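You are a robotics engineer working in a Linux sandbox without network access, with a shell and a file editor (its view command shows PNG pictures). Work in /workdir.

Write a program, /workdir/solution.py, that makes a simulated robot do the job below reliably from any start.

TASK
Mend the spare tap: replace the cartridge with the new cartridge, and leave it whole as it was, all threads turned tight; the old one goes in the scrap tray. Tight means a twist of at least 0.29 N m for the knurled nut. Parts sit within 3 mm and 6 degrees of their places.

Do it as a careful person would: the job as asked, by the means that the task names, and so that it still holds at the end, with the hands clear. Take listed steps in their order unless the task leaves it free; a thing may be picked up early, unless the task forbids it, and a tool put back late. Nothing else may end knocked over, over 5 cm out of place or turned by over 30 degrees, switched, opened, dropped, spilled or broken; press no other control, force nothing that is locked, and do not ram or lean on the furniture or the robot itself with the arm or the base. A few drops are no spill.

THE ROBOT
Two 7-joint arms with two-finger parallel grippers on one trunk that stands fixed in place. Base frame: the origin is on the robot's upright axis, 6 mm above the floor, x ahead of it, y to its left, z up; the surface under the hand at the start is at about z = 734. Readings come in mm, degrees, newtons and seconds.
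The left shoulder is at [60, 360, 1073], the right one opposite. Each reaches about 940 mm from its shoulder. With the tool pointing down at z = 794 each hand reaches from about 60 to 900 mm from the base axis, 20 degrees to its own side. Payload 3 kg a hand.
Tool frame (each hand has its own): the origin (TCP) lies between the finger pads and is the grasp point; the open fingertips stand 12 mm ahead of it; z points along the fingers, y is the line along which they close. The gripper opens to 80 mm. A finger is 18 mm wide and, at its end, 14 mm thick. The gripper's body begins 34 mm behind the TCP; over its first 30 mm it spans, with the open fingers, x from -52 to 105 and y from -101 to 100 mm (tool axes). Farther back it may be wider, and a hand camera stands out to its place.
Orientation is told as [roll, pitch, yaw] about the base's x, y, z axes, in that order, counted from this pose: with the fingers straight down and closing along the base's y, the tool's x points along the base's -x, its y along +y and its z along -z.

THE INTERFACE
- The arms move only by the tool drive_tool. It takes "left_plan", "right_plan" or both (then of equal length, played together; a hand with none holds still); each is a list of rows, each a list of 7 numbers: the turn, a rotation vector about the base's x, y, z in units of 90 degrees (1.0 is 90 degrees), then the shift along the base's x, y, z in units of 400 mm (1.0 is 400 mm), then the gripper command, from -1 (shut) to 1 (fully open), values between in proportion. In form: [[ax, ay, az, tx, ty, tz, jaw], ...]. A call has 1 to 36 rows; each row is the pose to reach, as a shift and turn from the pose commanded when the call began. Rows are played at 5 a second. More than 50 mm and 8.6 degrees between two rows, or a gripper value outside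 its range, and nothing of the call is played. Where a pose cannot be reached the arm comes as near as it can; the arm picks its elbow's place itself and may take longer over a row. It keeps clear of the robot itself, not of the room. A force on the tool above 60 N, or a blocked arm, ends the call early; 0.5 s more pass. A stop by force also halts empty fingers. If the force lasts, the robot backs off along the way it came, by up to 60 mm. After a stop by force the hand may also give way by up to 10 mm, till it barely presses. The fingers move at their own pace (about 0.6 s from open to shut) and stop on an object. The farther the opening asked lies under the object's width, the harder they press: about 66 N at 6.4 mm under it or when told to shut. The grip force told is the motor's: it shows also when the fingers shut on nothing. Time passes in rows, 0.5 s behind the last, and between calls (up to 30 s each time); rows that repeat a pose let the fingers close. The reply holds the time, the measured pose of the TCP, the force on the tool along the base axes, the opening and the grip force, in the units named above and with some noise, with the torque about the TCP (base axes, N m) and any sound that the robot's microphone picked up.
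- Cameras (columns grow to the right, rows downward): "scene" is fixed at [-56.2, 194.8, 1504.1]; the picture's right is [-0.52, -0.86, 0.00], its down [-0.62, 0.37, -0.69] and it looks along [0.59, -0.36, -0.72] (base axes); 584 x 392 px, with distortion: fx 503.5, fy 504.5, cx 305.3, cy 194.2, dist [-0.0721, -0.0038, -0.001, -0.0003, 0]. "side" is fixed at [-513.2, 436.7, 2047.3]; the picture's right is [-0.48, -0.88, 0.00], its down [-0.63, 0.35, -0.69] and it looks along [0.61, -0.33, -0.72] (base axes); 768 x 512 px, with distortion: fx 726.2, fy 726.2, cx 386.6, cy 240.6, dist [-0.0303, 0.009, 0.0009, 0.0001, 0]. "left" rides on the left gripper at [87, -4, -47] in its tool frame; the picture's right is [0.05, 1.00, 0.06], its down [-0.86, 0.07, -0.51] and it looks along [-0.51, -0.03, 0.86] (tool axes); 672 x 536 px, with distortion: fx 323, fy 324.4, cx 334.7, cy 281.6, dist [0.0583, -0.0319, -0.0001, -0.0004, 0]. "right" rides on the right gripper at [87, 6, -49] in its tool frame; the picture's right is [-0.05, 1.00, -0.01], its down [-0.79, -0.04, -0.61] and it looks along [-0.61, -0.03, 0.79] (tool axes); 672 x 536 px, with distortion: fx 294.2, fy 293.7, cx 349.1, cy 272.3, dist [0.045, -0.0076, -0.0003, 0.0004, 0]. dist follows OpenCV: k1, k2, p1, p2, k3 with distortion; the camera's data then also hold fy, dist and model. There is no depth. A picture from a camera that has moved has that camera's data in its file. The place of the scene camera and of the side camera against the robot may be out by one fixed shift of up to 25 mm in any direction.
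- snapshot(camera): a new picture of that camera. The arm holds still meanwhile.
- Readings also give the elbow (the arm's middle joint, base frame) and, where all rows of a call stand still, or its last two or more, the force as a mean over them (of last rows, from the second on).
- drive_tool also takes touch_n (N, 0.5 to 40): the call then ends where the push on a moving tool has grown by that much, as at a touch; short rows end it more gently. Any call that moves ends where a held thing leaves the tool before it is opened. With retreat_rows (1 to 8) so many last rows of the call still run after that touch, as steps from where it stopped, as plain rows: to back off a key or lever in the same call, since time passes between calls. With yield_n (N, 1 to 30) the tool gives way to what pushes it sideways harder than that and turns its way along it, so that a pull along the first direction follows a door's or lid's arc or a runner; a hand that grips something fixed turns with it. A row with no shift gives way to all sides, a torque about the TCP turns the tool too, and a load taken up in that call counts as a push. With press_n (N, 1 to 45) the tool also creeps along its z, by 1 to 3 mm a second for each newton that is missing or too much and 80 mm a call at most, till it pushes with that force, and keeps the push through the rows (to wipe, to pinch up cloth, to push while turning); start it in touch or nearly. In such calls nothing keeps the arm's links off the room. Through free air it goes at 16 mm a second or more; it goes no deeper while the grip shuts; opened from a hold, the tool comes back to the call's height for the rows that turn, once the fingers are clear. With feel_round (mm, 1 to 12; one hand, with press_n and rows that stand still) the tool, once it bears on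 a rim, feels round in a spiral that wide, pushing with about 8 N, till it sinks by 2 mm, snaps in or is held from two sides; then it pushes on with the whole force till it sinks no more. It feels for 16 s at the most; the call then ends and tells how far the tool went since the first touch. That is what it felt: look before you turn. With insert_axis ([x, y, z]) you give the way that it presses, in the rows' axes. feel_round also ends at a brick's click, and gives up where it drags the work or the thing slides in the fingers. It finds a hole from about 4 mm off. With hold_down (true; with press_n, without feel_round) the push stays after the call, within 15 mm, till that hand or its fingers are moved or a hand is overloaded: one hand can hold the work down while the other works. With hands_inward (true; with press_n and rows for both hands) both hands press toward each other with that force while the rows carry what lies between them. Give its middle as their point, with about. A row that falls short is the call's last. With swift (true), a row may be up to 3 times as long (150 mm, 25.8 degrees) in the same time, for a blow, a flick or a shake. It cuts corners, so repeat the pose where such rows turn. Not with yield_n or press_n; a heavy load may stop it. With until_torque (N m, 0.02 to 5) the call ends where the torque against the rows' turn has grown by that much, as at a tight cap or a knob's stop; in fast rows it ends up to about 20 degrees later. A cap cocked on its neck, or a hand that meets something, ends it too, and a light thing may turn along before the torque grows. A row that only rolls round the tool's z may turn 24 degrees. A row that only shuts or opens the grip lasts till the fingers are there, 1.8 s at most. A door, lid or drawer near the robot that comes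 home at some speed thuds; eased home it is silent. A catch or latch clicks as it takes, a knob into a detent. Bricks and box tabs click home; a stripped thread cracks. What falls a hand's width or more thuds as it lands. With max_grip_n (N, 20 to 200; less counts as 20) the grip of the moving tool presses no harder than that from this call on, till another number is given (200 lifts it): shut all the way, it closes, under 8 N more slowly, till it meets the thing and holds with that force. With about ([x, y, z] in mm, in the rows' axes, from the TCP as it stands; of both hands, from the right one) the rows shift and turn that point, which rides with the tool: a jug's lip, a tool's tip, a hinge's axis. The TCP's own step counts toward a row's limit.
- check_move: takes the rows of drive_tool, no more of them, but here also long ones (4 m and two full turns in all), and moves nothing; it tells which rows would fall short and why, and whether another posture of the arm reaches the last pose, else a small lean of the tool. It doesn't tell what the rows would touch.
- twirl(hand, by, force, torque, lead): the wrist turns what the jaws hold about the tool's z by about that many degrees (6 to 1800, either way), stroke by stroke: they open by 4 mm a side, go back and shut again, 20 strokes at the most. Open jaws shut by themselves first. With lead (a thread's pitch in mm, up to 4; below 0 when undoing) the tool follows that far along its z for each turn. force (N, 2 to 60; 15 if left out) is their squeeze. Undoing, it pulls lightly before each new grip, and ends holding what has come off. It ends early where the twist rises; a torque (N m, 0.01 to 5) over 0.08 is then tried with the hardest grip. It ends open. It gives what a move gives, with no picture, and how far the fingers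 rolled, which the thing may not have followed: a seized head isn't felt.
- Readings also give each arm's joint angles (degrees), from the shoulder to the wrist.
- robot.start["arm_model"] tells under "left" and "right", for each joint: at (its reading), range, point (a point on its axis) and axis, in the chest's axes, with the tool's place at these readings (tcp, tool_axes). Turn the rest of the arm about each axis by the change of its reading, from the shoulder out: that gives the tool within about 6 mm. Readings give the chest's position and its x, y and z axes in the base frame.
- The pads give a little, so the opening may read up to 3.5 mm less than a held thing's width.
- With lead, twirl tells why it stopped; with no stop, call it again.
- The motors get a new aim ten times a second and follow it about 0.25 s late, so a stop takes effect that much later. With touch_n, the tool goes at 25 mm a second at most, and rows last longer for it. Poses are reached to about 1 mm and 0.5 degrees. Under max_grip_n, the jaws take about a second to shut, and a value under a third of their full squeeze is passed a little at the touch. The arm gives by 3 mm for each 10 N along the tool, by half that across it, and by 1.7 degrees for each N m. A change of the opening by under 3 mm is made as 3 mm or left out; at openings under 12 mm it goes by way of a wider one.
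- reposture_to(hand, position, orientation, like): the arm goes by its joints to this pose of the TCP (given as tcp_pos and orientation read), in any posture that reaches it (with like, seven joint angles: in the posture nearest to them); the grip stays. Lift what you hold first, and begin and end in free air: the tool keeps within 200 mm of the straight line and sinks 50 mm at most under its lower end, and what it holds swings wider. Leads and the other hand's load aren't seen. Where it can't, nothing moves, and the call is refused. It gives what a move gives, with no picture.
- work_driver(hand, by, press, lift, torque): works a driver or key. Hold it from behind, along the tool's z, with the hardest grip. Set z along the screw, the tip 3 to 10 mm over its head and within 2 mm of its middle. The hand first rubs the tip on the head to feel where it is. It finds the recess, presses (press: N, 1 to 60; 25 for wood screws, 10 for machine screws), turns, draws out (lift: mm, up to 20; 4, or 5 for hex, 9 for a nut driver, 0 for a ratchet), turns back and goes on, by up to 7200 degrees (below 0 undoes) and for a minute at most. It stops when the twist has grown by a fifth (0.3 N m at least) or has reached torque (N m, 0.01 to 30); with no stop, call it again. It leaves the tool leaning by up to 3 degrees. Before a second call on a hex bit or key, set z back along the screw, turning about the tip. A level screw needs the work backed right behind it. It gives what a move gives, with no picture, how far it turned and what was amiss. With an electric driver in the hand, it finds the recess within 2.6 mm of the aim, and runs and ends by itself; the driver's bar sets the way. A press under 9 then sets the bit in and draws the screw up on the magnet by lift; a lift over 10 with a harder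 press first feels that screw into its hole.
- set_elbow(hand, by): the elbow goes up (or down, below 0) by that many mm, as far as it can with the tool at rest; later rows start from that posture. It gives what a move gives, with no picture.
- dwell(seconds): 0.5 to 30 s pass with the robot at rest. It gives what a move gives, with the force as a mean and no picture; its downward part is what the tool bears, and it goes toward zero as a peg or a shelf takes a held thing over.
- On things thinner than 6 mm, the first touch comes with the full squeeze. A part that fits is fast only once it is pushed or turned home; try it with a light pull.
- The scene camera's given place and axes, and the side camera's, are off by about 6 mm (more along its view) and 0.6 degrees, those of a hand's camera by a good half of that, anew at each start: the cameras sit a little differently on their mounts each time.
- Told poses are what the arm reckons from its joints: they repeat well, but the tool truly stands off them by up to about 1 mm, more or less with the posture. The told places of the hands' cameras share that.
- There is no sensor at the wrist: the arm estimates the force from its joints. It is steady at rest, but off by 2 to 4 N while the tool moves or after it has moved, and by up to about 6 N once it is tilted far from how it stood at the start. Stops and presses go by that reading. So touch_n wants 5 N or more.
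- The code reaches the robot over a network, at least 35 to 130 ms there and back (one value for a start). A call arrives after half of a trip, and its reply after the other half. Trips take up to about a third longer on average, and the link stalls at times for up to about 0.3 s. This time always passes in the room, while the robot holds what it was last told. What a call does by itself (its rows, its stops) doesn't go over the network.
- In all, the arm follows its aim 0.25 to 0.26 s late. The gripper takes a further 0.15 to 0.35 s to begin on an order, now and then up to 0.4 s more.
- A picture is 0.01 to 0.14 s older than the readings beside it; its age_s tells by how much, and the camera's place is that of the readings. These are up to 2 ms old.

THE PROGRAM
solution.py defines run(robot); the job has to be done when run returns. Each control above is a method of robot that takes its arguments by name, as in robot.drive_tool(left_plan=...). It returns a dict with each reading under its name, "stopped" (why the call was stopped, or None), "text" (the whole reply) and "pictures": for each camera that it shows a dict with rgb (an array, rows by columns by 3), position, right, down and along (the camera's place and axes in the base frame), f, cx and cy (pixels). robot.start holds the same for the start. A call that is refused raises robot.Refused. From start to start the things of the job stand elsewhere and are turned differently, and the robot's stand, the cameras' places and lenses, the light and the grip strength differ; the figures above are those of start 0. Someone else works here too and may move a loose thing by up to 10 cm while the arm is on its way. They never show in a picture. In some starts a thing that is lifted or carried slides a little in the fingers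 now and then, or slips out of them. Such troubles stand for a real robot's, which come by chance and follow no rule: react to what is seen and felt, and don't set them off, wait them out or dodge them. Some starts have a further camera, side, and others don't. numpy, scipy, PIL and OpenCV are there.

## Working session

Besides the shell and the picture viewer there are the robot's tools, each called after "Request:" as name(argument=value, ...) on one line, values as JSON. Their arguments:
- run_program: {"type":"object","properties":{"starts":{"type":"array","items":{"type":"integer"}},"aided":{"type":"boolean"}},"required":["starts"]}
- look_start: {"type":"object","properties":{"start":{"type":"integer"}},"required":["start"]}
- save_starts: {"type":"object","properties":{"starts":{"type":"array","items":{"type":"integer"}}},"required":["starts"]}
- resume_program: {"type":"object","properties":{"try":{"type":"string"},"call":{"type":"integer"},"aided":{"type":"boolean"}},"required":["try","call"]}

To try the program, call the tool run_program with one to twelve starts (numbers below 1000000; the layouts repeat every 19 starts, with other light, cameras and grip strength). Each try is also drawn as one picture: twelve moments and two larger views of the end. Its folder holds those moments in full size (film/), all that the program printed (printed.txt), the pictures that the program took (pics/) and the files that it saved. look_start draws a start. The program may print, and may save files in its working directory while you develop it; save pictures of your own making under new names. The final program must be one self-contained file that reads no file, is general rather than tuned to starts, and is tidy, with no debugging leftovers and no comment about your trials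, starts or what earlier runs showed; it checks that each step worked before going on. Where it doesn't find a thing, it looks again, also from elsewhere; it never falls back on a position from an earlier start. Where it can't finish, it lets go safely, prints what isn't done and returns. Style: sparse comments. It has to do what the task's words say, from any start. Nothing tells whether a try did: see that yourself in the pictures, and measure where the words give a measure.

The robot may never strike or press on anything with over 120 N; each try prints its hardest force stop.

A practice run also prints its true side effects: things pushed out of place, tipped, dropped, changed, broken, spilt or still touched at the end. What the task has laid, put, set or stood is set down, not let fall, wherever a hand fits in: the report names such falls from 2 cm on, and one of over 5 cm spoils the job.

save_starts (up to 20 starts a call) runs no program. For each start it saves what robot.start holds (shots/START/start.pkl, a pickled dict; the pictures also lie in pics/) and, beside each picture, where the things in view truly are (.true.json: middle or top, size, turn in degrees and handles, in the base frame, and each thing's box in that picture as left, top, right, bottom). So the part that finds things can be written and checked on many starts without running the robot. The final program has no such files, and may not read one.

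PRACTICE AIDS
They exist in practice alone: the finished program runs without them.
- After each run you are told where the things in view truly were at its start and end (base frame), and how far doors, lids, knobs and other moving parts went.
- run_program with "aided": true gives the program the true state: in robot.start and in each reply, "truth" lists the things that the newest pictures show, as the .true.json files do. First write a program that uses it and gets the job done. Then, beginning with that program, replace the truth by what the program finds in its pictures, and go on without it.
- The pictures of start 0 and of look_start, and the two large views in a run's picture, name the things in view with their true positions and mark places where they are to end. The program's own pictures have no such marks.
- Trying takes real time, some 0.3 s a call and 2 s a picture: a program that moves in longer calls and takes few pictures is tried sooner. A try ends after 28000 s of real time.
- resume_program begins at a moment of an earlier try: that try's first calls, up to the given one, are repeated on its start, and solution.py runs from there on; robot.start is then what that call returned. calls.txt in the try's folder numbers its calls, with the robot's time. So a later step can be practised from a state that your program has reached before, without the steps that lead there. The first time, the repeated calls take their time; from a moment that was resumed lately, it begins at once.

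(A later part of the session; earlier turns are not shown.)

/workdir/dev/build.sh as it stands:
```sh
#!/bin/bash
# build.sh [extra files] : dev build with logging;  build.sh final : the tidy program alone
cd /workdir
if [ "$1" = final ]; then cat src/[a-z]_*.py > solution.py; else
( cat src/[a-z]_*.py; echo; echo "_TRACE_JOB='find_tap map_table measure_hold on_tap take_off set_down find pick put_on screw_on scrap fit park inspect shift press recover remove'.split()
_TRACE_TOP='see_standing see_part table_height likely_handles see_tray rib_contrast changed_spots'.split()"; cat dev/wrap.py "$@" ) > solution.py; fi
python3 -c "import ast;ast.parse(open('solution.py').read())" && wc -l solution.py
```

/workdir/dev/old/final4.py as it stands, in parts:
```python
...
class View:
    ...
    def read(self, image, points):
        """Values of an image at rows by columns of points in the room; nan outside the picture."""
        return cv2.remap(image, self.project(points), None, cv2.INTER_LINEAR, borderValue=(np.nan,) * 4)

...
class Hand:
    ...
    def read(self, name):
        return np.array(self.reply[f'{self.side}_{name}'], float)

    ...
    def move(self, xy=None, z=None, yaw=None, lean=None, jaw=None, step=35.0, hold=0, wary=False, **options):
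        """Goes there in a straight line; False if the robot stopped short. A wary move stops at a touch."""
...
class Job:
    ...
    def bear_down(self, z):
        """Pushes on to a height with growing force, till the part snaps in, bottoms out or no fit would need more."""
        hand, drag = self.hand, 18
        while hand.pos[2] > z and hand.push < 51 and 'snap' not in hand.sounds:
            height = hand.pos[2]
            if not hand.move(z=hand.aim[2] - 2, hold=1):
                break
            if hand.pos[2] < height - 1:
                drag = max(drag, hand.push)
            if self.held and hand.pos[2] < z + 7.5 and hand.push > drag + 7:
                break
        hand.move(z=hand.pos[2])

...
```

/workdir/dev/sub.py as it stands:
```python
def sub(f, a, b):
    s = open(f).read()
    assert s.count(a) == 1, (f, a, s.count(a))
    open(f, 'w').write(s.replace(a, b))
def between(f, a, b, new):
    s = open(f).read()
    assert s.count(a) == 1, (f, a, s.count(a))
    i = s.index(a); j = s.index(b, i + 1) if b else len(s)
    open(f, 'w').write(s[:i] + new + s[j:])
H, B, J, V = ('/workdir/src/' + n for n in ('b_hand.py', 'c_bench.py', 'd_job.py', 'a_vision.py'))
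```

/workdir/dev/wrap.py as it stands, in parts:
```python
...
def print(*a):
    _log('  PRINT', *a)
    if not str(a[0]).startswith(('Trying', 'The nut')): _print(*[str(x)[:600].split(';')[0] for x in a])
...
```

View /workdir/my/x.png

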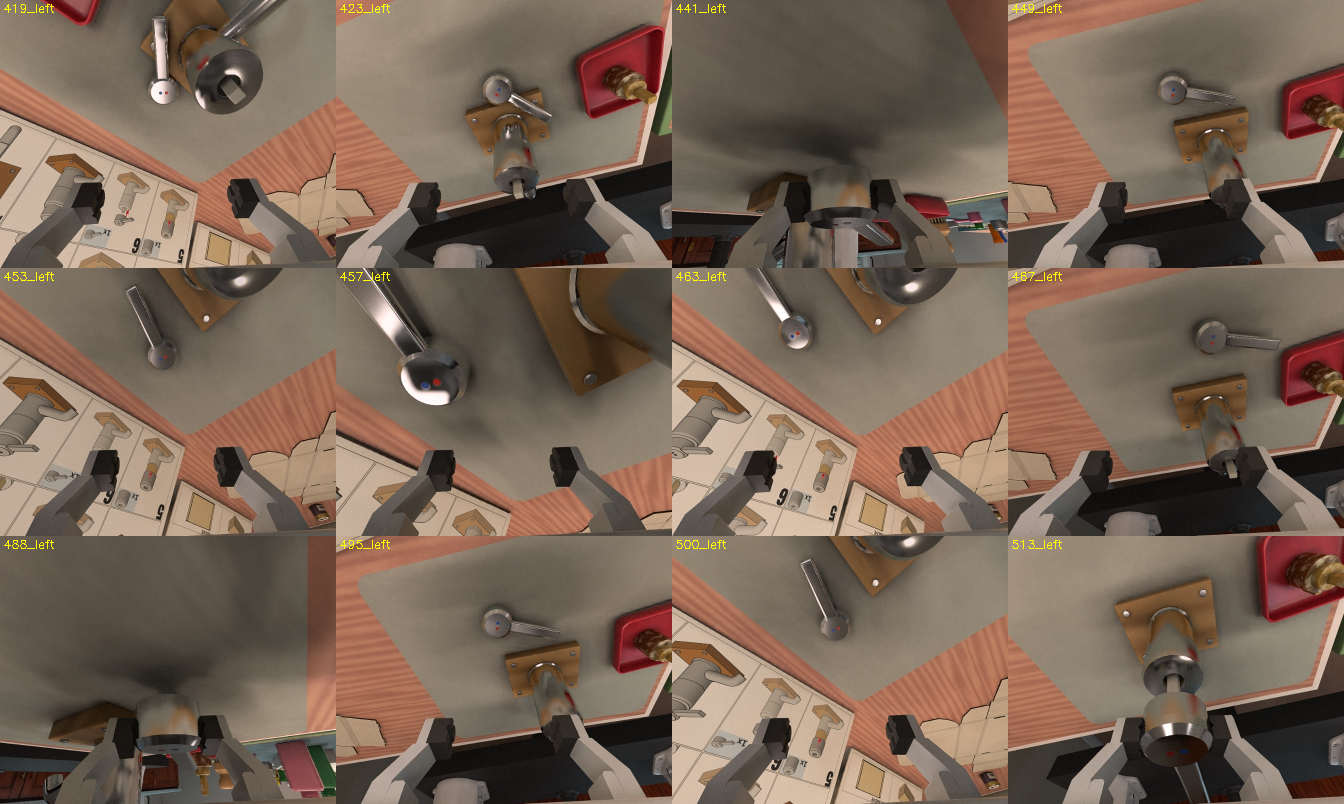

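```bash
cd /workdir && cat > solution.py <<'E'
def run(robot):
    s = robot.start
    print(s['stopped'], s['left_tcp_pos'], s['left_wrist_force'], [l for l in s['text'].splitlines() if 'heard' in l or 'stop' in l or 'gave' in l])
E
```

```text
(no output)
```

Request:
resume_program(try="053_start2037", call=478)

```text
start 2037: the program ran to its end; ended at 1054 s after 0 calls; force stops 1, the hardest at 60 N; side effects: mx handle is still touched; picture: runs/054_start2037/film.png
truly, at the start (base frame, mm): new cartridge middle [545.0, 134.0, 776.0], turned 140.0 degrees; cover dome middle [484.0, 20.0, 839.0], turned -93.0 degrees; mixer handle middle [452.0, 22.0, 879.0], turned -93.0 degrees; scrap top [502.0, -143.0, 743.0], turned -86.0 degrees; pink soap bottle middle [624.0, -304.0, 788.0], turned -88.0 degrees; palm brush middle [475.0, -293.0, 776.0], turned -131.0 degrees; scrap tray middle [502.0, -143.0, 751.0], turned -86.0 degrees; green soap bottle middle [652.0, -405.0, 788.0], turned -88.0 degrees; pink pump head middle [496.0, -410.0, 749.0], turned -101.0 degrees; cream gift box right lid wing middle [605.0, 420.0, 740.0], turned to 0.0 degrees (shut 90.0, open 0.0); cream gift box right back ear middle [523.0, 448.0, 740.0], turned to 0.0 degrees (shut 90.0, open 0.0); cream gift box right inner wall middle [415.0, 421.0, 740.0], turned to 0.0 degrees (shut 90.0, open 0.0); cream gift box right wall top middle [429.0, 450.0, 740.0], turned to 0.0 degrees (shut 90.0, open 0.0); cream gift box right outer wall middle [444.0, 479.0, 740.0], turned to -0.0 degrees (shut 90.0, open 0.0)
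truly, at the end (base frame, mm): new cartridge middle [482.0, 20.0, 842.0], turned -93.0 degrees; cover dome middle [484.0, 20.0, 839.0], turned -93.0 degrees; mixer handle middle [452.0, 22.0, 879.0], turned -93.0 degrees; cartridge middle [496.0, -144.0, 780.0], turned -89.0 degrees; scrap top [502.0, -143.0, 743.0], turned -86.0 degrees; scrap tray middle [502.0, -143.0, 751.0], turned -86.0 degrees; spare tap leaflet middle [810.0, 36.0, 871.0], turned -88.0 degrees; palm brush middle [475.0, -293.0, 776.0], turned -131.0 degrees; pink soap bottle middle [624.0, -304.0, 788.0], turned -88.0 degrees; drip grid middle [417.0, -519.0, 749.0], turned -88.0 degrees; cream gift box right inner wall middle [415.0, 421.0, 740.0], turned to 0.0 degrees (shut 90.0, open 0.0); cream gift box right lid wing middle [605.0, 420.0, 740.0], turned to 0.0 degrees (shut 90.0, open 0.0)
truly, parts that move: cream gift box right lid wing turns from 90 (shut) to 0 (open) degrees: 0 at the start, 0 to 0 on the way, 0 at the end; cream gift box right back ear turns from 90 (shut) to 0 (open) degrees: 0 at the start, 0 to 0 on the way, 0 at the end; cream gift box right inner wall turns from 90 (shut) to 0 (open) degrees: 0 at the start, 0 to 0 on the way, 0 at the end; cream gift box right wall top turns from 90 (shut) to 0 (open) degrees: 0 at the start, 0 to 0 on the way, 0 at the end; cream gift box right outer wall turns from 90 (shut) to 0 (open) degrees: -0 at the start, -0 to -0 on the way, -0 at the end; cream gift box lid turns from 90 (shut) to 0 (open) degrees: -0 at the start, -0 to -0 on the way, -0 at the end; cream gift box tuck flap turns from 90 (shut) to 0 (open) degrees: -0 at the start, -0 to -0 on the way, -0 at the end; cream gift box back wall turns from 90 (shut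) to 0 (open) degrees: -0 at the start, -0 to -0 on the way, -0 at the end
None [482.7, 20.4, 901.0] [0.5, 0.9, 0.4] ['stops so far: 1, the hardest at 60 N']
```

```bash
cd /workdir && python3 - <<'E'
exec(open('/workdir/dev/sub.py').read())
sub(J,"if not hand.move(z=hand.aim[2] - 2, hold=1):","if not hand.move(z=hand.aim[2] - min(2, 0.3 * (54 - hand.push)), hold=1):")
E
dev/build.sh final && awk 'length>120' solution.py; rm -rf dev/old/src12; cp -r src dev/old/src12; cp solution.py dev/old/final4.py; diff dev/old/final3.py solution.py
```

```text
1590 solution.py
707c707
<         joints, way = self.read('joint angles'), bearing(self.pos[:2] - self.shoulder)
---
>         joints = self.read('joint angles')
711,717c711,726
<             yaw = self.nearest_yaw(self.pos, self.yaw)
<             with suppress(self.robot.Refused):
<                 self.reply = self.robot.reposture_to(
<                     hand=self.side, position=at(self.within_reach(self.pos), self.aim[2]).tolist(),
<                     orientation=[0, 0, wrap(yaw)], like=[-self.sign * way, 0, 0, 125, 0, 55, self.sign * (yaw - way)])
<                 self.aim[3] = yaw
<                 self.aim = self.reached
---
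>             upright = np.r_[self.within_reach(self.pos), self.aim[2], self.nearest_yaw(self.pos, self.yaw), PLUMB]
>             if not self.reposture(upright):
>                 self.reposture(self.reached)
> 
>     def reposture(self, pose):
>         """Goes to a pose by the joints, in the usual posture; False if the robot finds no way."""
>         way, (yaw, pitch, roll) = bearing(pose[:2] - self.shoulder), pose[3:]
>         try:
>             self.reply = self.robot.reposture_to(
>                 hand=self.side, position=pose[:3].tolist(), orientation=[roll, pitch, wrap(yaw)],
>                 like=[-self.sign * way, 0, 0, 125, 0, 55, self.sign * (yaw - way)])
>         except self.robot.Refused:
>             return False
>         self.aim[3] = yaw
>         self.aim = self.reached
>         return True
1437c1446
<             if not hand.move(z=hand.aim[2] - 2, hold=1):
---
>             if not hand.move(z=hand.aim[2] - min(2, 0.3 * (54 - hand.push)), hold=1):
```

Request:
run_program(starts=[2046,2047,2048,2049,2050,2051,2052,2053,2054,2055,2056,2057])

```text
start 2046: the program ran to its end; ended at 658 s after 367 calls; force stops 1, the hardest at 60 N; side effects: none; picture: runs/055_start2046/film.png
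truly, at the start (base frame, mm): new cartridge middle [478.0, 142.0, 770.0], turned 151.0 degrees; cover dome middle [461.0, 54.0, 831.0], turned -85.0 degrees; mixer handle middle [430.0, 51.0, 870.0], turned -85.0 degrees; scrap top [484.0, -85.0, 738.0], turned -97.0 degrees; palm brush middle [465.0, -287.0, 767.0], turned -64.0 degrees; pink soap bottle middle [691.0, -238.0, 783.0], turned -70.0 degrees; pink pump head middle [523.0, -314.0, 745.0], turned -53.0 degrees; scrap tray middle [484.0, -85.0, 746.0], turned -97.0 degrees; green soap bottle middle [667.0, -340.0, 783.0], turned -44.0 degrees; cream gift box right lid wing middle [556.0, 509.0, 735.0], turned to 0.0 degrees (shut 90.0, open 0.0); spare tap leaflet middle [679.0, 142.0, 867.0], turned -83.0 degrees; cream gift box right back ear middle [470.0, 496.0, 735.0], turned to 0.0 degrees (shut 90.0, open 0.0); cream gift box right inner wall middle [388.0, 422.0, 735.0], turned to 0.0 degrees (shut 90.0, open 0.0); cream gift box right wall top middle [387.0, 454.0, 735.0], turned to 0.0 degrees (shut 90.0, open 0.0); cream gift box right outer wall middle [386.0, 486.0, 735.0], turned to -0.0 degrees (shut 90.0, open 0.0); cream gift box lid middle [553.0, 612.0, 735.0], turned to -0.0 degrees (shut 90.0, open 0.0)
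truly, at the end (base frame, mm): new cartridge middle [460.0, 53.0, 833.0], turned -85.0 degrees; cover dome middle [461.0, 54.0, 831.0], turned -85.0 degrees; mixer handle middle [430.0, 51.0, 870.0], turned -85.0 degrees; cartridge middle [481.0, -84.0, 774.0], turned -87.0 degrees; scrap top [484.0, -85.0, 738.0], turned -97.0 degrees; cream gift box right front ear middle [302.0, 492.0, 735.0], turned to -0.0 degrees (shut 90.0, open 0.0); cream gift box front wall middle [298.0, 607.0, 735.0], turned to 0.0 degrees (shut 90.0, open 0.0); cream gift box right outer wall middle [386.0, 486.0, 735.0], turned to -0.0 degrees (shut 90.0, open 0.0); cream gift box middle [384.0, 609.0, 735.0], turned -89.0 degrees; cream gift box right wall top middle [387.0, 454.0, 735.0], turned to 0.0 degrees (shut 90.0, open 0.0); cream gift box right inner wall middle [388.0, 422.0, 735.0], turned to 0.0 degrees (shut 90.0, open 0.0); cream gift box right back ear middle [470.0, 496.0, 735.0], turned to 0.0 degrees (shut 90.0, open 0.0); cream gift box back wall middle [469.0, 611.0, 735.0], turned to -0.0 degrees (shut 90.0, open 0.0); drip grid middle [498.0, -479.0, 746.0], turned -83.0 degrees
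truly, parts that move: cream gift box right lid wing turns from 90 (shut) to 0 (open) degrees: 0 at the start, 0 to 0 on the way, 0 at the end; cream gift box right back ear turns from 90 (shut) to 0 (open) degrees: 0 at the start, 0 to 0 on the way, 0 at the end; cream gift box right inner wall turns from 90 (shut) to 0 (open) degrees: 0 at the start, 0 to 0 on the way, 0 at the end; cream gift box right wall top turns from 90 (shut) to 0 (open) degrees: 0 at the start, 0 to 0 on the way, 0 at the end; cream gift box right outer wall turns from 90 (shut) to 0 (open) degrees: -0 at the start, -0 to -0 on the way, -0 at the end; cream gift box lid turns from 90 (shut) to 0 (open) degrees: -0 at the start, -0 to -0 on the way, -0 at the end; cream gift box tuck flap turns from 90 (shut) to 0 (open) degrees: -0 at the start, -0 to -0 on the way, -0 at the end; cream gift box back wall turns from 90 (shut) to 0 (open) degrees: -0 at the start, -0 to -0 on the way, -0 at the end
The nut is tightened with 0.81 N m.
The tap is mended.

start 2047: the program ran to its end; ended at 644 s after 361 calls; force stops 0; side effects: none; picture: runs/055_start2047/film.png
truly, at the start (base frame, mm): new cartridge middle [574.0, 56.0, 770.0], turned -49.0 degrees; cover dome middle [488.0, -25.0, 830.0], turned -96.0 degrees; mixer handle middle [457.0, -22.0, 869.0], turned -96.0 degrees; scrap top [493.0, -172.0, 738.0], turned -82.0 degrees; cream gift box right inner wall middle [478.0, 290.0, 735.0], turned to 0.0 degrees (shut 90.0, open 0.0); cream gift box right wall top middle [476.0, 322.0, 735.0], turned to 0.0 degrees (shut 90.0, open 0.0); cream gift box right back ear middle [557.0, 368.0, 735.0], turned to 0.0 degrees (shut 90.0, open 0.0); palm brush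 middle [400.0, -317.0, 771.0], turned -90.0 degrees; cream gift box right outer wall middle [474.0, 354.0, 735.0], turned to -0.0 degrees (shut 90.0, open 0.0); cream gift box right lid wing middle [643.0, 385.0, 735.0], turned to 0.0 degrees (shut 90.0, open 0.0); pink soap bottle middle [610.0, -340.0, 783.0], turned -108.0 degrees; pink pump head middle [497.0, -374.0, 745.0], turned -124.0 degrees; green soap bottle middle [602.0, -439.0, 783.0], turned -64.0 degrees; scrap tray middle [493.0, -172.0, 746.0], turned -82.0 degrees; cream gift box right front ear middle [389.0, 357.0, 735.0], turned to -0.0 degrees (shut 90.0, open 0.0); spare tap leaflet middle [797.0, -27.0, 867.0], turned -113.0 degrees
truly, at the end (base frame, mm): new cartridge middle [486.0, -25.0, 833.0], turned -97.0 degrees; cover dome middle [488.0, -25.0, 830.0], turned -96.0 degrees; mixer handle middle [457.0, -22.0, 869.0], turned -96.0 degrees; cartridge middle [488.0, -170.0, 774.0], turned -92.0 degrees; scrap top [493.0, -172.0, 738.0], turned -82.0 degrees; drip grid middle [396.0, -575.0, 745.0], turned -103.0 degrees; cream gift box left front ear middle [375.0, 586.0, 735.0], turned to -0.0 degrees (shut 90.0, open 0.0); cream gift box front wall middle [381.0, 471.0, 735.0], turned to 0.0 degrees (shut 90.0, open 0.0); cream gift box left outer wall middle [458.0, 599.0, 735.0], turned to -0.0 degrees (shut 90.0, open 0.0); cream gift box middle [466.0, 477.0, 735.0], turned -86.0 degrees
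truly, parts that move: cream gift box right inner wall turns from 90 (shut) to 0 (open) degrees: 0 at the start, 0 to 0 on the way, 0 at the end; cream gift box right wall top turns from 90 (shut) to 0 (open) degrees: 0 at the start, 0 to 0 on the way, 0 at the end; cream gift box right back ear turns from 90 (shut) to 0 (open) degrees: 0 at the start, 0 to 0 on the way, 0 at the end; cream gift box right outer wall turns from 90 (shut) to 0 (open) degrees: -0 at the start, -0 to -0 on the way, -0 at the end; cream gift box right lid wing turns from 90 (shut) to 0 (open) degrees: 0 at the start, 0 to 0 on the way, 0 at the end; cream gift box right front ear turns from 90 (shut) to 0 (open) degrees: -0 at the start, -0 to -0 on the way, -0 at the end; cream gift box back wall turns from 90 (shut) to 0 (open) degrees: -0 at the start, -0 to -0 on the way, -0 at the end; cream gift box lid turns from 90 (shut) to 0 (open) degrees: -0 at the start, -0 to -0 on the way, -0 at the end
The nut is tightened with 1.00 N m.
The tap is mended.

start 2048: the program ran to its end; ended at 620 s after 347 calls; force stops 0; side effects: none; picture: runs/055_start2048/film.png
truly, at the start (base frame, mm): new cartridge middle [537.0, 101.0, 769.0], turned 77.0 degrees; cover dome middle [468.0, 35.0, 833.0], turned -89.0 degrees; mixer handle middle [436.0, 34.0, 874.0], turned -89.0 degrees; scrap top [493.0, -90.0, 736.0], turned -102.0 degrees; cream gift box right lid wing middle [503.0, 316.0, 733.0], turned to 0.0 degrees (shut 90.0, open 0.0); cream gift box right back ear middle [421.0, 346.0, 733.0], turned to 0.0 degrees (shut 90.0, open 0.0); cream gift box lid middle [550.0, 408.0, 733.0], turned to -0.0 degrees (shut 90.0, open 0.0); cream gift box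 tuck flap middle [621.0, 371.0, 733.0], turned to -0.0 degrees (shut 90.0, open 0.0); cream gift box back wall middle [475.0, 447.0, 733.0], turned to -0.0 degrees (shut 90.0, open 0.0); cream gift box right outer wall middle [343.0, 378.0, 733.0], turned to -0.0 degrees (shut 90.0, open 0.0); cream gift box right wall top middle [328.0, 349.0, 733.0], turned to 0.0 degrees (shut 90.0, open 0.0); cream gift box right inner wall middle [313.0, 321.0, 733.0], turned to 0.0 degrees (shut 90.0, open 0.0); palm brush middle [505.0, -261.0, 768.0], turned -77.0 degrees; cream gift box middle [399.0, 486.0, 733.0], turned -118.0 degrees; cream gift box left lid wing middle [598.0, 499.0, 733.0], turned to 0.0 degrees (shut 90.0, open 0.0); pink soap bottle middle [646.0, -282.0, 781.0], turned -81.0 degrees
truly, at the end (base frame, mm): new cartridge middle [467.0, 35.0, 836.0], turned -89.0 degrees; cover dome middle [468.0, 35.0, 833.0], turned -89.0 degrees; mixer handle middle [436.0, 34.0, 874.0], turned -89.0 degrees; cartridge middle [492.0, -88.0, 773.0], turned -117.0 degrees; scrap top [493.0, -90.0, 736.0], turned -102.0 degrees; cream gift box front wall middle [324.0, 526.0, 733.0], turned to 0.0 degrees (shut 90.0, open 0.0); cream gift box middle [399.0, 486.0, 733.0], turned -118.0 degrees; drip grid middle [421.0, -497.0, 742.0], turned -92.0 degrees; cream gift box left front ear middle [378.0, 627.0, 733.0], turned to -0.0 degrees (shut 90.0, open 0.0); cream gift box right front ear middle [272.0, 424.0, 733.0], turned to -0.0 degrees (shut 90.0, open 0.0); cream gift box left outer wall middle [456.0, 595.0, 733.0], turned to -0.0 degrees (shut 90.0, open 0.0); cream gift box right outer wall middle [343.0, 378.0, 733.0], turned to -0.0 degrees (shut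 90.0, open 0.0); cream gift box left wall top middle [471.0, 624.0, 733.0], turned to 0.0 degrees (shut 90.0, open 0.0)
truly, parts that move: cream gift box right lid wing turns from 90 (shut) to 0 (open) degrees: 0 at the start, 0 to 0 on the way, 0 at the end; cream gift box right back ear turns from 90 (shut) to 0 (open) degrees: 0 at the start, 0 to 0 on the way, 0 at the end; cream gift box lid turns from 90 (shut) to 0 (open) degrees: -0 at the start, -0 to -0 on the way, -0 at the end; cream gift box tuck flap turns from 90 (shut) to 0 (open) degrees: -0 at the start, -0 to -0 on the way, -0 at the end; cream gift box back wall turns from 90 (shut) to 0 (open) degrees: -0 at the start, -0 to -0 on the way, -0 at the end; cream gift box right outer wall turns from 90 (shut) to 0 (open) degrees: -0 at the start, -0 to -0 on the way, -0 at the end; cream gift box right wall top turns from 90 (shut) to 0 (open) degrees: 0 at the start, 0 to 0 on the way, 0 at the end; cream gift box right inner wall turns from 90 (shut) to 0 (open) degrees: 0 at the start, 0 to 0 on the way, 0 at the end
The nut is tightened with 1.37 N m.
The tap is mended.

start 2049: the program ran to its end; ended at 667 s after 381 calls; force stops 0; side effects: none; picture: runs/055_start2049/film.png
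truly, at the start (base frame, mm): new cartridge middle [398.0, 258.0, 787.0], turned 142.0 degrees; cover dome middle [454.0, 110.0, 851.0], turned -83.0 degrees; mixer handle middle [422.0, 106.0, 892.0], turned -83.0 degrees; scrap top [512.0, -29.0, 753.0], turned -97.0 degrees; scrap tray middle [512.0, -29.0, 761.0], turned -97.0 degrees; palm brush middle [504.0, -183.0, 783.0], turned -33.0 degrees; spare tap leaflet middle [693.0, 237.0, 882.0], turned -82.0 degrees; pink pump head middle [551.0, -244.0, 760.0], turned -88.0 degrees; pink soap bottle middle [670.0, -184.0, 798.0], turned -109.0 degrees; cream gift box right inner wall middle [478.0, 518.0, 750.0], turned to 0.0 degrees (shut 90.0, open 0.0)
truly, at the end (base frame, mm): new cartridge middle [453.0, 110.0, 854.0], turned -83.0 degrees; cover dome middle [454.0, 110.0, 851.0], turned -83.0 degrees; mixer handle middle [422.0, 106.0, 892.0], turned -83.0 degrees; cartridge middle [513.0, -27.0, 791.0], turned -83.0 degrees; scrap top [514.0, -31.0, 753.0], turned -97.0 degrees; drip grid middle [495.0, -515.0, 759.0], turned -108.0 degrees
truly, parts that move: cream gift box right inner wall turns from 90 (shut) to 0 (open) degrees: 0 at the start, 0 to 0 on the way, 0 at the end; cream gift box right front ear turns from 90 (shut) to 0 (open) degrees: -0 at the start, -0 to -0 on the way, -0 at the end; cream gift box right wall top turns from 90 (shut) to 0 (open) degrees: 0 at the start, 0 to 0 on the way, 0 at the end; cream gift box right outer wall turns from 90 (shut) to 0 (open) degrees: -0 at the start, -0 to -0 on the way, -0 at the end; cream gift box right back ear turns from 90 (shut) to 0 (open) degrees: 0 at the start, 0 to 0 on the way, 0 at the end
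The nut is tightened with 0.88 N m.
The tap is mended.

start 2050: the program ran to its end; ended at 759 s after 403 calls; force stops 0; side effects: none; picture: runs/055_start2050/film.png
truly, at the start (base frame, mm): new cartridge middle [572.0, 162.0, 783.0], turned -83.0 degrees; cover dome middle [575.0, -39.0, 852.0], turned -92.0 degrees; mixer handle middle [540.0, -38.0, 896.0], turned -92.0 degrees; scrap top [608.0, -187.0, 747.0], turned -87.0 degrees; palm brush middle [505.0, -391.0, 777.0], turned -89.0 degrees; green soap bottle middle [674.0, -438.0, 792.0], turned -97.0 degrees; pink soap bottle middle [739.0, -352.0, 792.0], turned -45.0 degrees; pink pump head middle [579.0, -408.0, 753.0], turned -125.0 degrees; cream gift box right back ear middle [623.0, 280.0, 744.0], turned to 0.0 degrees (shut 90.0, open 0.0); cream gift box right inner wall middle [530.0, 220.0, 744.0], turned to 0.0 degrees (shut 90.0, open 0.0); cream gift box right wall top middle [534.0, 252.0, 744.0], turned to 0.0 degrees (shut 90.0, open 0.0); cream gift box right outer wall middle [539.0, 284.0, 744.0], turned to -0.0 degrees (shut 90.0, open 0.0); scrap tray middle [608.0, -187.0, 755.0], turned -87.0 degrees; cream gift box right lid wing middle [710.0, 279.0, 744.0], turned to 0.0 degrees (shut 90.0, open 0.0); cream gift box right front ear middle [457.0, 303.0, 744.0], turned to -0.0 degrees (shut 90.0, open 0.0); cream gift box back wall middle [641.0, 393.0, 744.0], turned to -0.0 degrees (shut 90.0, open 0.0)
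truly, at the end (base frame, mm): new cartridge middle [574.0, -39.0, 854.0], turned -91.0 degrees; cover dome middle [575.0, -39.0, 852.0], turned -91.0 degrees; mixer handle middle [540.0, -38.0, 896.0], turned -92.0 degrees; cartridge middle [602.0, -177.0, 787.0], turned -59.0 degrees; scrap top [609.0, -188.0, 747.0], turned -87.0 degrees; cream gift box left front ear middle [489.0, 531.0, 744.0], turned to -0.0 degrees (shut 90.0, open 0.0); palm brush middle [505.0, -391.0, 777.0], turned -89.0 degrees; drip grid middle [503.0, -609.0, 755.0], turned -80.0 degrees; cream gift box front wall middle [472.0, 417.0, 744.0], turned to 0.0 degrees (shut 90.0, open 0.0)
truly, parts that move: cream gift box right back ear turns from 90 (shut) to 0 (open) degrees: 0 at the start, 0 to 0 on the way, 0 at the end; cream gift box right inner wall turns from 90 (shut) to 0 (open) degrees: 0 at the start, 0 to 0 on the way, 0 at the end; cream gift box right wall top turns from 90 (shut) to 0 (open) degrees: 0 at the start, 0 to 0 on the way, 0 at the end; cream gift box right outer wall turns from 90 (shut) to 0 (open) degrees: -0 at the start, -0 to -0 on the way, -0 at the end; cream gift box right lid wing turns from 90 (shut) to 0 (open) degrees: 0 at the start, 0 to 0 on the way, 0 at the end; cream gift box right front ear turns from 90 (shut) to 0 (open) degrees: -0 at the start, -0 to -0 on the way, -0 at the end; cream gift box back wall turns from 90 (shut) to 0 (open) degrees: -0 at the start, -0 to -0 on the way, -0 at the end; cream gift box front wall turns from 90 (shut) to 0 (open) degrees: 0 at the start, 0 to 0 on the way, 0 at the end
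Trying to fit the nut: it slipped out of the fingers.
The nut is tightened with 0.82 N m.
The tap is mended.

start 2051: the program ran to its end; ended at 927 s after 469 calls; force stops 0; side effects: none; picture: runs/055_start2051/film.png
truly, at the start (base frame, mm): new cartridge middle [433.0, 328.0, 771.0], turned 89.0 degrees; cover dome middle [431.0, 106.0, 832.0], turned -83.0 degrees; mixer handle middle [401.0, 102.0, 870.0], turned -83.0 degrees; scrap top [491.0, -49.0, 739.0], turned -78.0 degrees; pink soap bottle middle [636.0, -190.0, 784.0], turned -68.0 degrees; spare tap leaflet middle [678.0, 162.0, 868.0], turned -90.0 degrees; cream gift box right lid wing middle [478.0, 437.0, 736.0], turned to 0.0 degrees (shut 90.0, open 0.0); green soap bottle middle [602.0, -289.0, 784.0], turned -77.0 degrees; pink pump head middle [537.0, -231.0, 746.0], turned -74.0 degrees; scrap tray middle [491.0, -49.0, 748.0], turned -78.0 degrees; cream gift box right back ear middle [400.0, 475.0, 736.0], turned to 0.0 degrees (shut 90.0, open 0.0); cream gift box tuck flap middle [601.0, 478.0, 736.0], turned to -0.0 degrees (shut 90.0, open 0.0); palm brush middle [422.0, -242.0, 770.0], turned -116.0 degrees; cream gift box lid middle [535.0, 523.0, 736.0], turned to -0.0 degrees (shut 90.0, open 0.0); cream gift box right outer wall middle [326.0, 516.0, 736.0], turned to -0.0 degrees (shut 90.0, open 0.0); cream gift box back wall middle [465.0, 570.0, 736.0], turned to -0.0 degrees (shut 90.0, open 0.0)
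truly, at the end (base frame, mm): new cartridge middle [430.0, 106.0, 834.0], turned -83.0 degrees; cover dome middle [431.0, 106.0, 832.0], turned -83.0 degrees; mixer handle middle [401.0, 102.0, 870.0], turned -83.0 degrees; cartridge middle [489.0, -48.0, 775.0], turned -84.0 degrees; scrap top [491.0, -49.0, 739.0], turned -78.0 degrees; cream gift box right back ear middle [400.0, 475.0, 736.0], turned to 0.0 degrees (shut 90.0, open 0.0); cream gift box middle [395.0, 618.0, 736.0], turned -124.0 degrees; cream gift box back wall middle [465.0, 570.0, 736.0], turned to -0.0 degrees (shut 90.0, open 0.0); drip grid middle [475.0, -433.0, 746.0], turned -83.0 degrees
truly, parts that move: cream gift box right lid wing turns from 90 (shut) to 0 (open) degrees: 0 at the start, 0 to 0 on the way, 0 at the end; cream gift box right back ear turns from 90 (shut) to 0 (open) degrees: 0 at the start, 0 to 0 on the way, 0 at the end; cream gift box tuck flap turns from 90 (shut) to 0 (open) degrees: -0 at the start, -0 to -0 on the way, -0 at the end; cream gift box lid turns from 90 (shut) to 0 (open) degrees: -0 at the start, -0 to -0 on the way, -0 at the end; cream gift box right outer wall turns from 90 (shut) to 0 (open) degrees: -0 at the start, -0 to -0 on the way, -0 at the end; cream gift box back wall turns from 90 (shut) to 0 (open) degrees: -0 at the start, -0 to -0 on the way, -0 at the end; cream gift box right inner wall turns from 90 (shut) to 0 (open) degrees: 0 at the start, 0 to 0 on the way, 0 at the end; cream gift box right wall top turns from 90 (shut) to 0 (open) degrees: 0 at the start, 0 to 0 on the way, 0 at the end
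Trying to take off the ring: it slipped out of the fingers.
The nut is tightened with 0.87 N m.
Trying to fit the handle: it slipped out of the fingers.
The tap is mended.

start 2052: the program ran to its end; ended at 742 s after 385 calls; force stops 0; side effects: none; picture: runs/055_start2052/film.png
truly, at the start (base frame, mm): new cartridge middle [444.0, 90.0, 773.0], turned 89.0 degrees; cover dome middle [448.0, -40.0, 838.0], turned -83.0 degrees; mixer handle middle [415.0, -44.0, 879.0], turned -83.0 degrees; scrap top [496.0, -176.0, 738.0], turned -88.0 degrees; pink soap bottle middle [646.0, -334.0, 783.0], turned -78.0 degrees; green soap bottle middle [613.0, -425.0, 783.0], turned -81.0 degrees; pink pump head middle [542.0, -385.0, 745.0], turned -64.0 degrees; scrap tray middle [496.0, -176.0, 746.0], turned -88.0 degrees; palm brush middle [410.0, -367.0, 769.0], turned -88.0 degrees; spare tap leaflet middle [698.0, 37.0, 867.0], turned -65.0 degrees; cream gift box right lid wing middle [494.0, 356.0, 736.0], turned to 0.0 degrees (shut 90.0, open 0.0); cream gift box right back ear middle [410.0, 334.0, 736.0], turned to 0.0 degrees (shut 90.0, open 0.0); cream gift box tuck flap middle [560.0, 468.0, 736.0], turned to -0.0 degrees (shut 90.0, open 0.0); gift box leaflet middle [774.0, 545.0, 867.0], turned -83.0 degrees; cream gift box lid middle [481.0, 459.0, 736.0], turned to -0.0 degrees (shut 90.0, open 0.0)
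truly, at the end (base frame, mm): new cartridge middle [446.0, -41.0, 840.0], turned -83.0 degrees; cover dome middle [448.0, -40.0, 838.0], turned -83.0 degrees; mixer handle middle [415.0, -44.0, 879.0], turned -83.0 degrees; cartridge middle [494.0, -175.0, 777.0], turned -82.0 degrees; scrap top [497.0, -176.0, 738.0], turned -88.0 degrees; cream gift box left outer wall middle [298.0, 560.0, 736.0], turned to -0.0 degrees (shut 90.0, open 0.0); cream gift box left back ear middle [382.0, 562.0, 736.0], turned to 0.0 degrees (shut 90.0, open 0.0); cream gift box left wall top middle [294.0, 592.0, 736.0], turned to 0.0 degrees (shut 90.0, open 0.0); cream gift box left inner wall middle [290.0, 624.0, 736.0], turned to 0.0 degrees (shut 90.0, open 0.0); cream gift box middle [313.0, 438.0, 736.0], turned -83.0 degrees; cream gift box back wall middle [398.0, 449.0, 736.0], turned to -0.0 degrees (shut 90.0, open 0.0); cream gift box left front ear middle [215.0, 542.0, 736.0], turned to -0.0 degrees (shut 90.0, open 0.0); palm brush middle [410.0, -367.0, 769.0], turned -88.0 degrees; drip grid middle [461.0, -584.0, 746.0], turned -55.0 degrees; cream gift box left lid wing middle [469.0, 561.0, 736.0], turned to 0.0 degrees (shut 90.0, open 0.0); cream gift box front wall middle [228.0, 428.0, 736.0], turned to 0.0 degrees (shut 90.0, open 0.0)
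truly, parts that move: cream gift box right lid wing turns from 90 (shut) to 0 (open) degrees: 0 at the start, 0 to 0 on the way, 0 at the end; cream gift box right back ear turns from 90 (shut) to 0 (open) degrees: 0 at the start, 0 to 0 on the way, 0 at the end; cream gift box tuck flap turns from 90 (shut) to 0 (open) degrees: -0 at the start, -0 to -0 on the way, -0 at the end; cream gift box lid turns from 90 (shut) to 0 (open) degrees: -0 at the start, -0 to -0 on the way, -0 at the end; cream gift box right inner wall turns from 90 (shut) to 0 (open) degrees: 0 at the start, 0 to 0 on the way, 0 at the end; cream gift box right wall top turns from 90 (shut) to 0 (open) degrees: 0 at the start, 0 to 0 on the way, 0 at the end; cream gift box right outer wall turns from 90 (shut) to 0 (open) degrees: -0 at the start, -0 to -0 on the way, -0 at the end; cream gift box back wall turns from 90 (shut) to 0 (open) degrees: -0 at the start, -0 to -0 on the way, -0 at the end
Trying to fit the nut: it slipped out of the fingers.
The nut is tightened with 1.22 N m.
The tap is mended.

start 2053: the program ran to its end; ended at 666 s after 368 calls; force stops 0; side effects: none; picture: runs/055_start2053/film.png
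truly, at the start (base frame, mm): new cartridge middle [724.0, 85.0, 770.0], turned -28.0 degrees; cover dome middle [601.0, 1.0, 835.0], turned -91.0 degrees; mixer handle middle [568.0, 1.0, 876.0], turned -91.0 degrees; scrap top [630.0, -127.0, 735.0], turned -79.0 degrees; palm brush middle [580.0, -333.0, 767.0], turned -131.0 degrees; pink soap bottle middle [691.0, -336.0, 781.0], turned -65.0 degrees; scrap tray middle [630.0, -127.0, 743.0], turned -79.0 degrees; pink pump head middle [591.0, -437.0, 742.0], turned -85.0 degrees; green soap bottle middle [760.0, -404.0, 781.0], turned -109.0 degrees; cream gift box right front ear middle [508.0, 353.0, 733.0], turned to -0.0 degrees (shut 90.0, open 0.0); cream gift box right inner wall middle [611.0, 312.0, 733.0], turned to 0.0 degrees (shut 90.0, open 0.0); cream gift box right wall top middle [601.0, 342.0, 733.0], turned to 0.0 degrees (shut 90.0, open 0.0); cream gift box right outer wall middle [590.0, 372.0, 733.0], turned to -0.0 degrees (shut 90.0, open 0.0); cream gift box right back ear middle [668.0, 406.0, 733.0], turned to 0.0 degrees (shut 90.0, open 0.0); cream gift box front wall middle [471.0, 462.0, 733.0], turned to 0.0 degrees (shut 90.0, open 0.0); cream gift box middle [552.0, 489.0, 733.0], turned -72.0 degrees
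truly, at the end (base frame, mm): new cartridge middle [599.0, 1.0, 837.0], turned -91.0 degrees; cover dome middle [601.0, 1.0, 835.0], turned -91.0 degrees; mixer handle middle [568.0, 1.0, 876.0], turned -91.0 degrees; cartridge middle [626.0, -126.0, 774.0], turned -112.0 degrees; scrap top [630.0, -127.0, 735.0], turned -79.0 degrees; cream gift box left front ear middle [435.0, 571.0, 733.0], turned to -0.0 degrees (shut 90.0, open 0.0); cream gift box front wall middle [471.0, 462.0, 733.0], turned to 0.0 degrees (shut 90.0, open 0.0)
truly, parts that move: cream gift box right front ear turns from 90 (shut) to 0 (open) degrees: -0 at the start, -0 to -0 on the way, -0 at the end; cream gift box right inner wall turns from 90 (shut) to 0 (open) degrees: 0 at the start, 0 to 0 on the way, 0 at the end; cream gift box right wall top turns from 90 (shut) to 0 (open) degrees: 0 at the start, 0 to 0 on the way, 0 at the end; cream gift box right outer wall turns from 90 (shut) to 0 (open) degrees: -0 at the start, -0 to -0 on the way, -0 at the end; cream gift box right back ear turns from 90 (shut) to 0 (open) degrees: 0 at the start, 0 to 0 on the way, 0 at the end; cream gift box front wall turns from 90 (shut) to 0 (open) degrees: 0 at the start, 0 to 0 on the way, 0 at the end; cream gift box back wall turns from 90 (shut) to 0 (open) degrees: -0 at the start, -0 to -0 on the way, -0 at the end; cream gift box right lid wing turns from 90 (shut) to 0 (open) degrees: 0 at the start, 0 to 0 on the way, 0 at the end
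The nut is tightened with 1.22 N m.
The tap is mended.

start 2054: the program ran to its end; ended at 676 s after 353 calls; force stops 0; side effects: none; picture: runs/055_start2054/film.png
truly, at the start (base frame, mm): new cartridge middle [627.0, 93.0, 771.0], turned 101.0 degrees; cover dome middle [506.0, 62.0, 839.0], turned -94.0 degrees; mixer handle middle [472.0, 65.0, 881.0], turned -94.0 degrees; scrap top [536.0, -85.0, 736.0], turned -84.0 degrees; pink soap bottle middle [605.0, -248.0, 781.0], turned -110.0 degrees; cream gift box right inner wall middle [560.0, 339.0, 733.0], turned to 0.0 degrees (shut 90.0, open 0.0); green soap bottle middle [664.0, -347.0, 781.0], turned -119.0 degrees; cream gift box right wall top middle [552.0, 370.0, 733.0], turned to 0.0 degrees (shut 90.0, open 0.0); spare tap leaflet middle [798.0, 86.0, 865.0], turned -105.0 degrees; cream gift box right outer wall middle [543.0, 401.0, 733.0], turned to -0.0 degrees (shut 90.0, open 0.0); scrap tray middle [536.0, -85.0, 744.0], turned -84.0 degrees; cream gift box right back ear middle [622.0, 431.0, 733.0], turned to 0.0 degrees (shut 90.0, open 0.0); cream gift box right front ear middle [460.0, 387.0, 733.0], turned to -0.0 degrees (shut 90.0, open 0.0); cream gift box right lid wing middle [703.0, 464.0, 733.0], turned to 0.0 degrees (shut 90.0, open 0.0); pink pump head middle [505.0, -387.0, 743.0], turned -66.0 degrees; cream gift box middle [511.0, 520.0, 733.0], turned -75.0 degrees
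truly, at the end (base frame, mm): new cartridge middle [505.0, 62.0, 841.0], turned -94.0 degrees; cover dome middle [506.0, 62.0, 839.0], turned -94.0 degrees; mixer handle middle [472.0, 64.0, 881.0], turned -94.0 degrees; cartridge middle [536.0, -85.0, 775.0], turned -98.0 degrees; scrap top [536.0, -85.0, 736.0], turned -84.0 degrees; drip grid middle [417.0, -556.0, 744.0], turned -120.0 degrees; cream gift box left front ear middle [400.0, 609.0, 733.0], turned to -0.0 degrees (shut 90.0, open 0.0); cream gift box front wall middle [429.0, 497.0, 733.0], turned to 0.0 degrees (shut 90.0, open 0.0)
truly, parts that move: cream gift box right inner wall turns from 90 (shut) to 0 (open) degrees: 0 at the start, 0 to 0 on the way, 0 at the end; cream gift box right wall top turns from 90 (shut) to 0 (open) degrees: 0 at the start, 0 to 0 on the way, 0 at the end; cream gift box right outer wall turns from 90 (shut) to 0 (open) degrees: -0 at the start, -0 to -0 on the way, -0 at the end; cream gift box right back ear turns from 90 (shut) to 0 (open) degrees: 0 at the start, 0 to 0 on the way, 0 at the end; cream gift box right front ear turns from 90 (shut) to 0 (open) degrees: -0 at the start, -0 to -0 on the way, -0 at the end; cream gift box right lid wing turns from 90 (shut) to 0 (open) degrees: 0 at the start, 0 to 0 on the way, 0 at the end; cream gift box back wall turns from 90 (shut) to 0 (open) degrees: -0 at the start, -0 to -0 on the way, -0 at the end; cream gift box front wall turns from 90 (shut) to 0 (open) degrees: 0 at the start, 0 to 0 on the way, 0 at the end
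The nut is tightened with 1.02 N m.
The tap is mended.

start 2055: the program ran to its end; ended at 1021 s after 550 calls; force stops 0; side effects: none; picture: runs/055_start2055/film.png
truly, at the start (base frame, mm): new cartridge middle [363.0, -65.0, 768.0], turned 7.0 degrees; cover dome middle [516.0, -79.0, 833.0], turned -93.0 degrees; mixer handle middle [484.0, -78.0, 874.0], turned -93.0 degrees; scrap top [543.0, -220.0, 734.0], turned -90.0 degrees; pink soap bottle middle [587.0, -437.0, 779.0], turned -49.0 degrees; palm brush middle [514.0, -384.0, 765.0], turned -106.0 degrees; cream gift box right inner wall middle [466.0, 214.0, 731.0], turned to 0.0 degrees (shut 90.0, open 0.0); spare tap leaflet middle [746.0, -67.0, 863.0], turned -95.0 degrees; cream gift box right back ear middle [562.0, 268.0, 731.0], turned to 0.0 degrees (shut 90.0, open 0.0); cream gift box right wall top middle [472.0, 245.0, 731.0], turned to 0.0 degrees (shut 90.0, open 0.0); cream gift box right lid wing middle [649.0, 262.0, 731.0], turned to 0.0 degrees (shut 90.0, open 0.0); cream gift box right outer wall middle [478.0, 277.0, 731.0], turned to -0.0 degrees (shut 90.0, open 0.0); green soap bottle middle [686.0, -497.0, 779.0], turned -136.0 degrees; scrap tray middle [543.0, -220.0, 742.0], turned -90.0 degrees; pink pump head middle [480.0, -524.0, 741.0], turned -90.0 degrees
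truly, at the end (base frame, mm): new cartridge middle [515.0, -79.0, 835.0], turned -92.0 degrees; cover dome middle [516.0, -79.0, 833.0], turned -82.0 degrees; mixer handle middle [484.0, -77.0, 874.0], turned -93.0 degrees; cartridge middle [545.0, -218.0, 772.0], turned -94.0 degrees; scrap top [543.0, -220.0, 734.0], turned -90.0 degrees; cream gift box left front ear middle [442.0, 526.0, 731.0], turned to -0.0 degrees (shut 90.0, open 0.0); pink pump head middle [480.0, -524.0, 741.0], turned -90.0 degrees; cream gift box front wall middle [419.0, 413.0, 731.0], turned to 0.0 degrees (shut 90.0, open 0.0)
truly, parts that move: cream gift box right inner wall turns from 90 (shut) to 0 (open) degrees: 0 at the start, 0 to 0 on the way, 0 at the end; cream gift box right back ear turns from 90 (shut) to 0 (open) degrees: 0 at the start, 0 to 0 on the way, 0 at the end; cream gift box right wall top turns from 90 (shut) to 0 (open) degrees: 0 at the start, 0 to 0 on the way, 0 at the end; cream gift box right lid wing turns from 90 (shut) to 0 (open) degrees: 0 at the start, 0 to 0 on the way, 0 at the end; cream gift box right outer wall turns from 90 (shut) to 0 (open) degrees: -0 at the start, -0 to -0 on the way, -0 at the end; cream gift box right front ear turns from 90 (shut) to 0 (open) degrees: -0 at the start, -0 to -0 on the way, -0 at the end; cream gift box front wall turns from 90 (shut) to 0 (open) degrees: 0 at the start, 0 to 0 on the way, 0 at the end; cream gift box back wall turns from 90 (shut) to 0 (open) degrees: -0 at the start, -0 to -0 on the way, -0 at the end
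Trying to take off the dome: it was not found.
Trying to fit the nut: it was no longer there.
The nut is tightened with 1.20 N m.
Trying to fit the dome: it does not sit in its place.
The tap is mended.

start 2056: the program ran to its end; ended at 716 s after 368 calls; force stops 0; side effects: none; picture: runs/055_start2056/film.png
truly, at the start (base frame, mm): new cartridge middle [545.0, 134.0, 776.0], turned 140.0 degrees; cover dome middle [484.0, 20.0, 839.0], turned -93.0 degrees; mixer handle middle [452.0, 22.0, 879.0], turned -93.0 degrees; scrap top [501.0, -143.0, 743.0], turned -86.0 degrees; cream gift box right lid wing middle [605.0, 420.0, 740.0], turned to 0.0 degrees (shut 90.0, open 0.0); pink soap bottle middle [624.0, -304.0, 788.0], turned -88.0 degrees; cream gift box right back ear middle [523.0, 448.0, 740.0], turned to 0.0 degrees (shut 90.0, open 0.0); palm brush middle [475.0, -293.0, 776.0], turned -131.0 degrees; cream gift box tuck flap middle [722.0, 478.0, 740.0], turned to -0.0 degrees (shut 90.0, open 0.0); scrap tray middle [501.0, -143.0, 751.0], turned -86.0 degrees; cream gift box lid middle [650.0, 513.0, 740.0], turned to -0.0 degrees (shut 90.0, open 0.0); spare tap leaflet middle [810.0, 36.0, 871.0], turned -88.0 degrees; cream gift box right inner wall middle [415.0, 421.0, 740.0], turned to 0.0 degrees (shut 90.0, open 0.0); cream gift box right wall top middle [429.0, 450.0, 740.0], turned to 0.0 degrees (shut 90.0, open 0.0); green soap bottle middle [651.0, -405.0, 788.0], turned -88.0 degrees; cream gift box right outer wall middle [444.0, 479.0, 740.0], turned to -0.0 degrees (shut 90.0, open 0.0)
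truly, at the end (base frame, mm): new cartridge middle [482.0, 20.0, 841.0], turned -93.0 degrees; cover dome middle [484.0, 20.0, 839.0], turned -93.0 degrees; mixer handle middle [452.0, 22.0, 879.0], turned -93.0 degrees; cartridge middle [500.0, -142.0, 780.0], turned -89.0 degrees; scrap top [501.0, -143.0, 743.0], turned -86.0 degrees; cream gift box right front ear middle [372.0, 523.0, 740.0], turned to -0.0 degrees (shut 90.0, open 0.0); drip grid middle [417.0, -519.0, 749.0], turned -88.0 degrees; cream gift box front wall middle [422.0, 626.0, 740.0], turned to 0.0 degrees (shut 90.0, open 0.0); cream gift box right outer wall middle [444.0, 479.0, 740.0], turned to -0.0 degrees (shut 90.0, open 0.0); cream gift box right wall top middle [429.0, 450.0, 740.0], turned to 0.0 degrees (shut 90.0, open 0.0); cream gift box right inner wall middle [415.0, 421.0, 740.0], turned to 0.0 degrees (shut 90.0, open 0.0); cream gift box middle [498.0, 589.0, 740.0], turned -116.0 degrees
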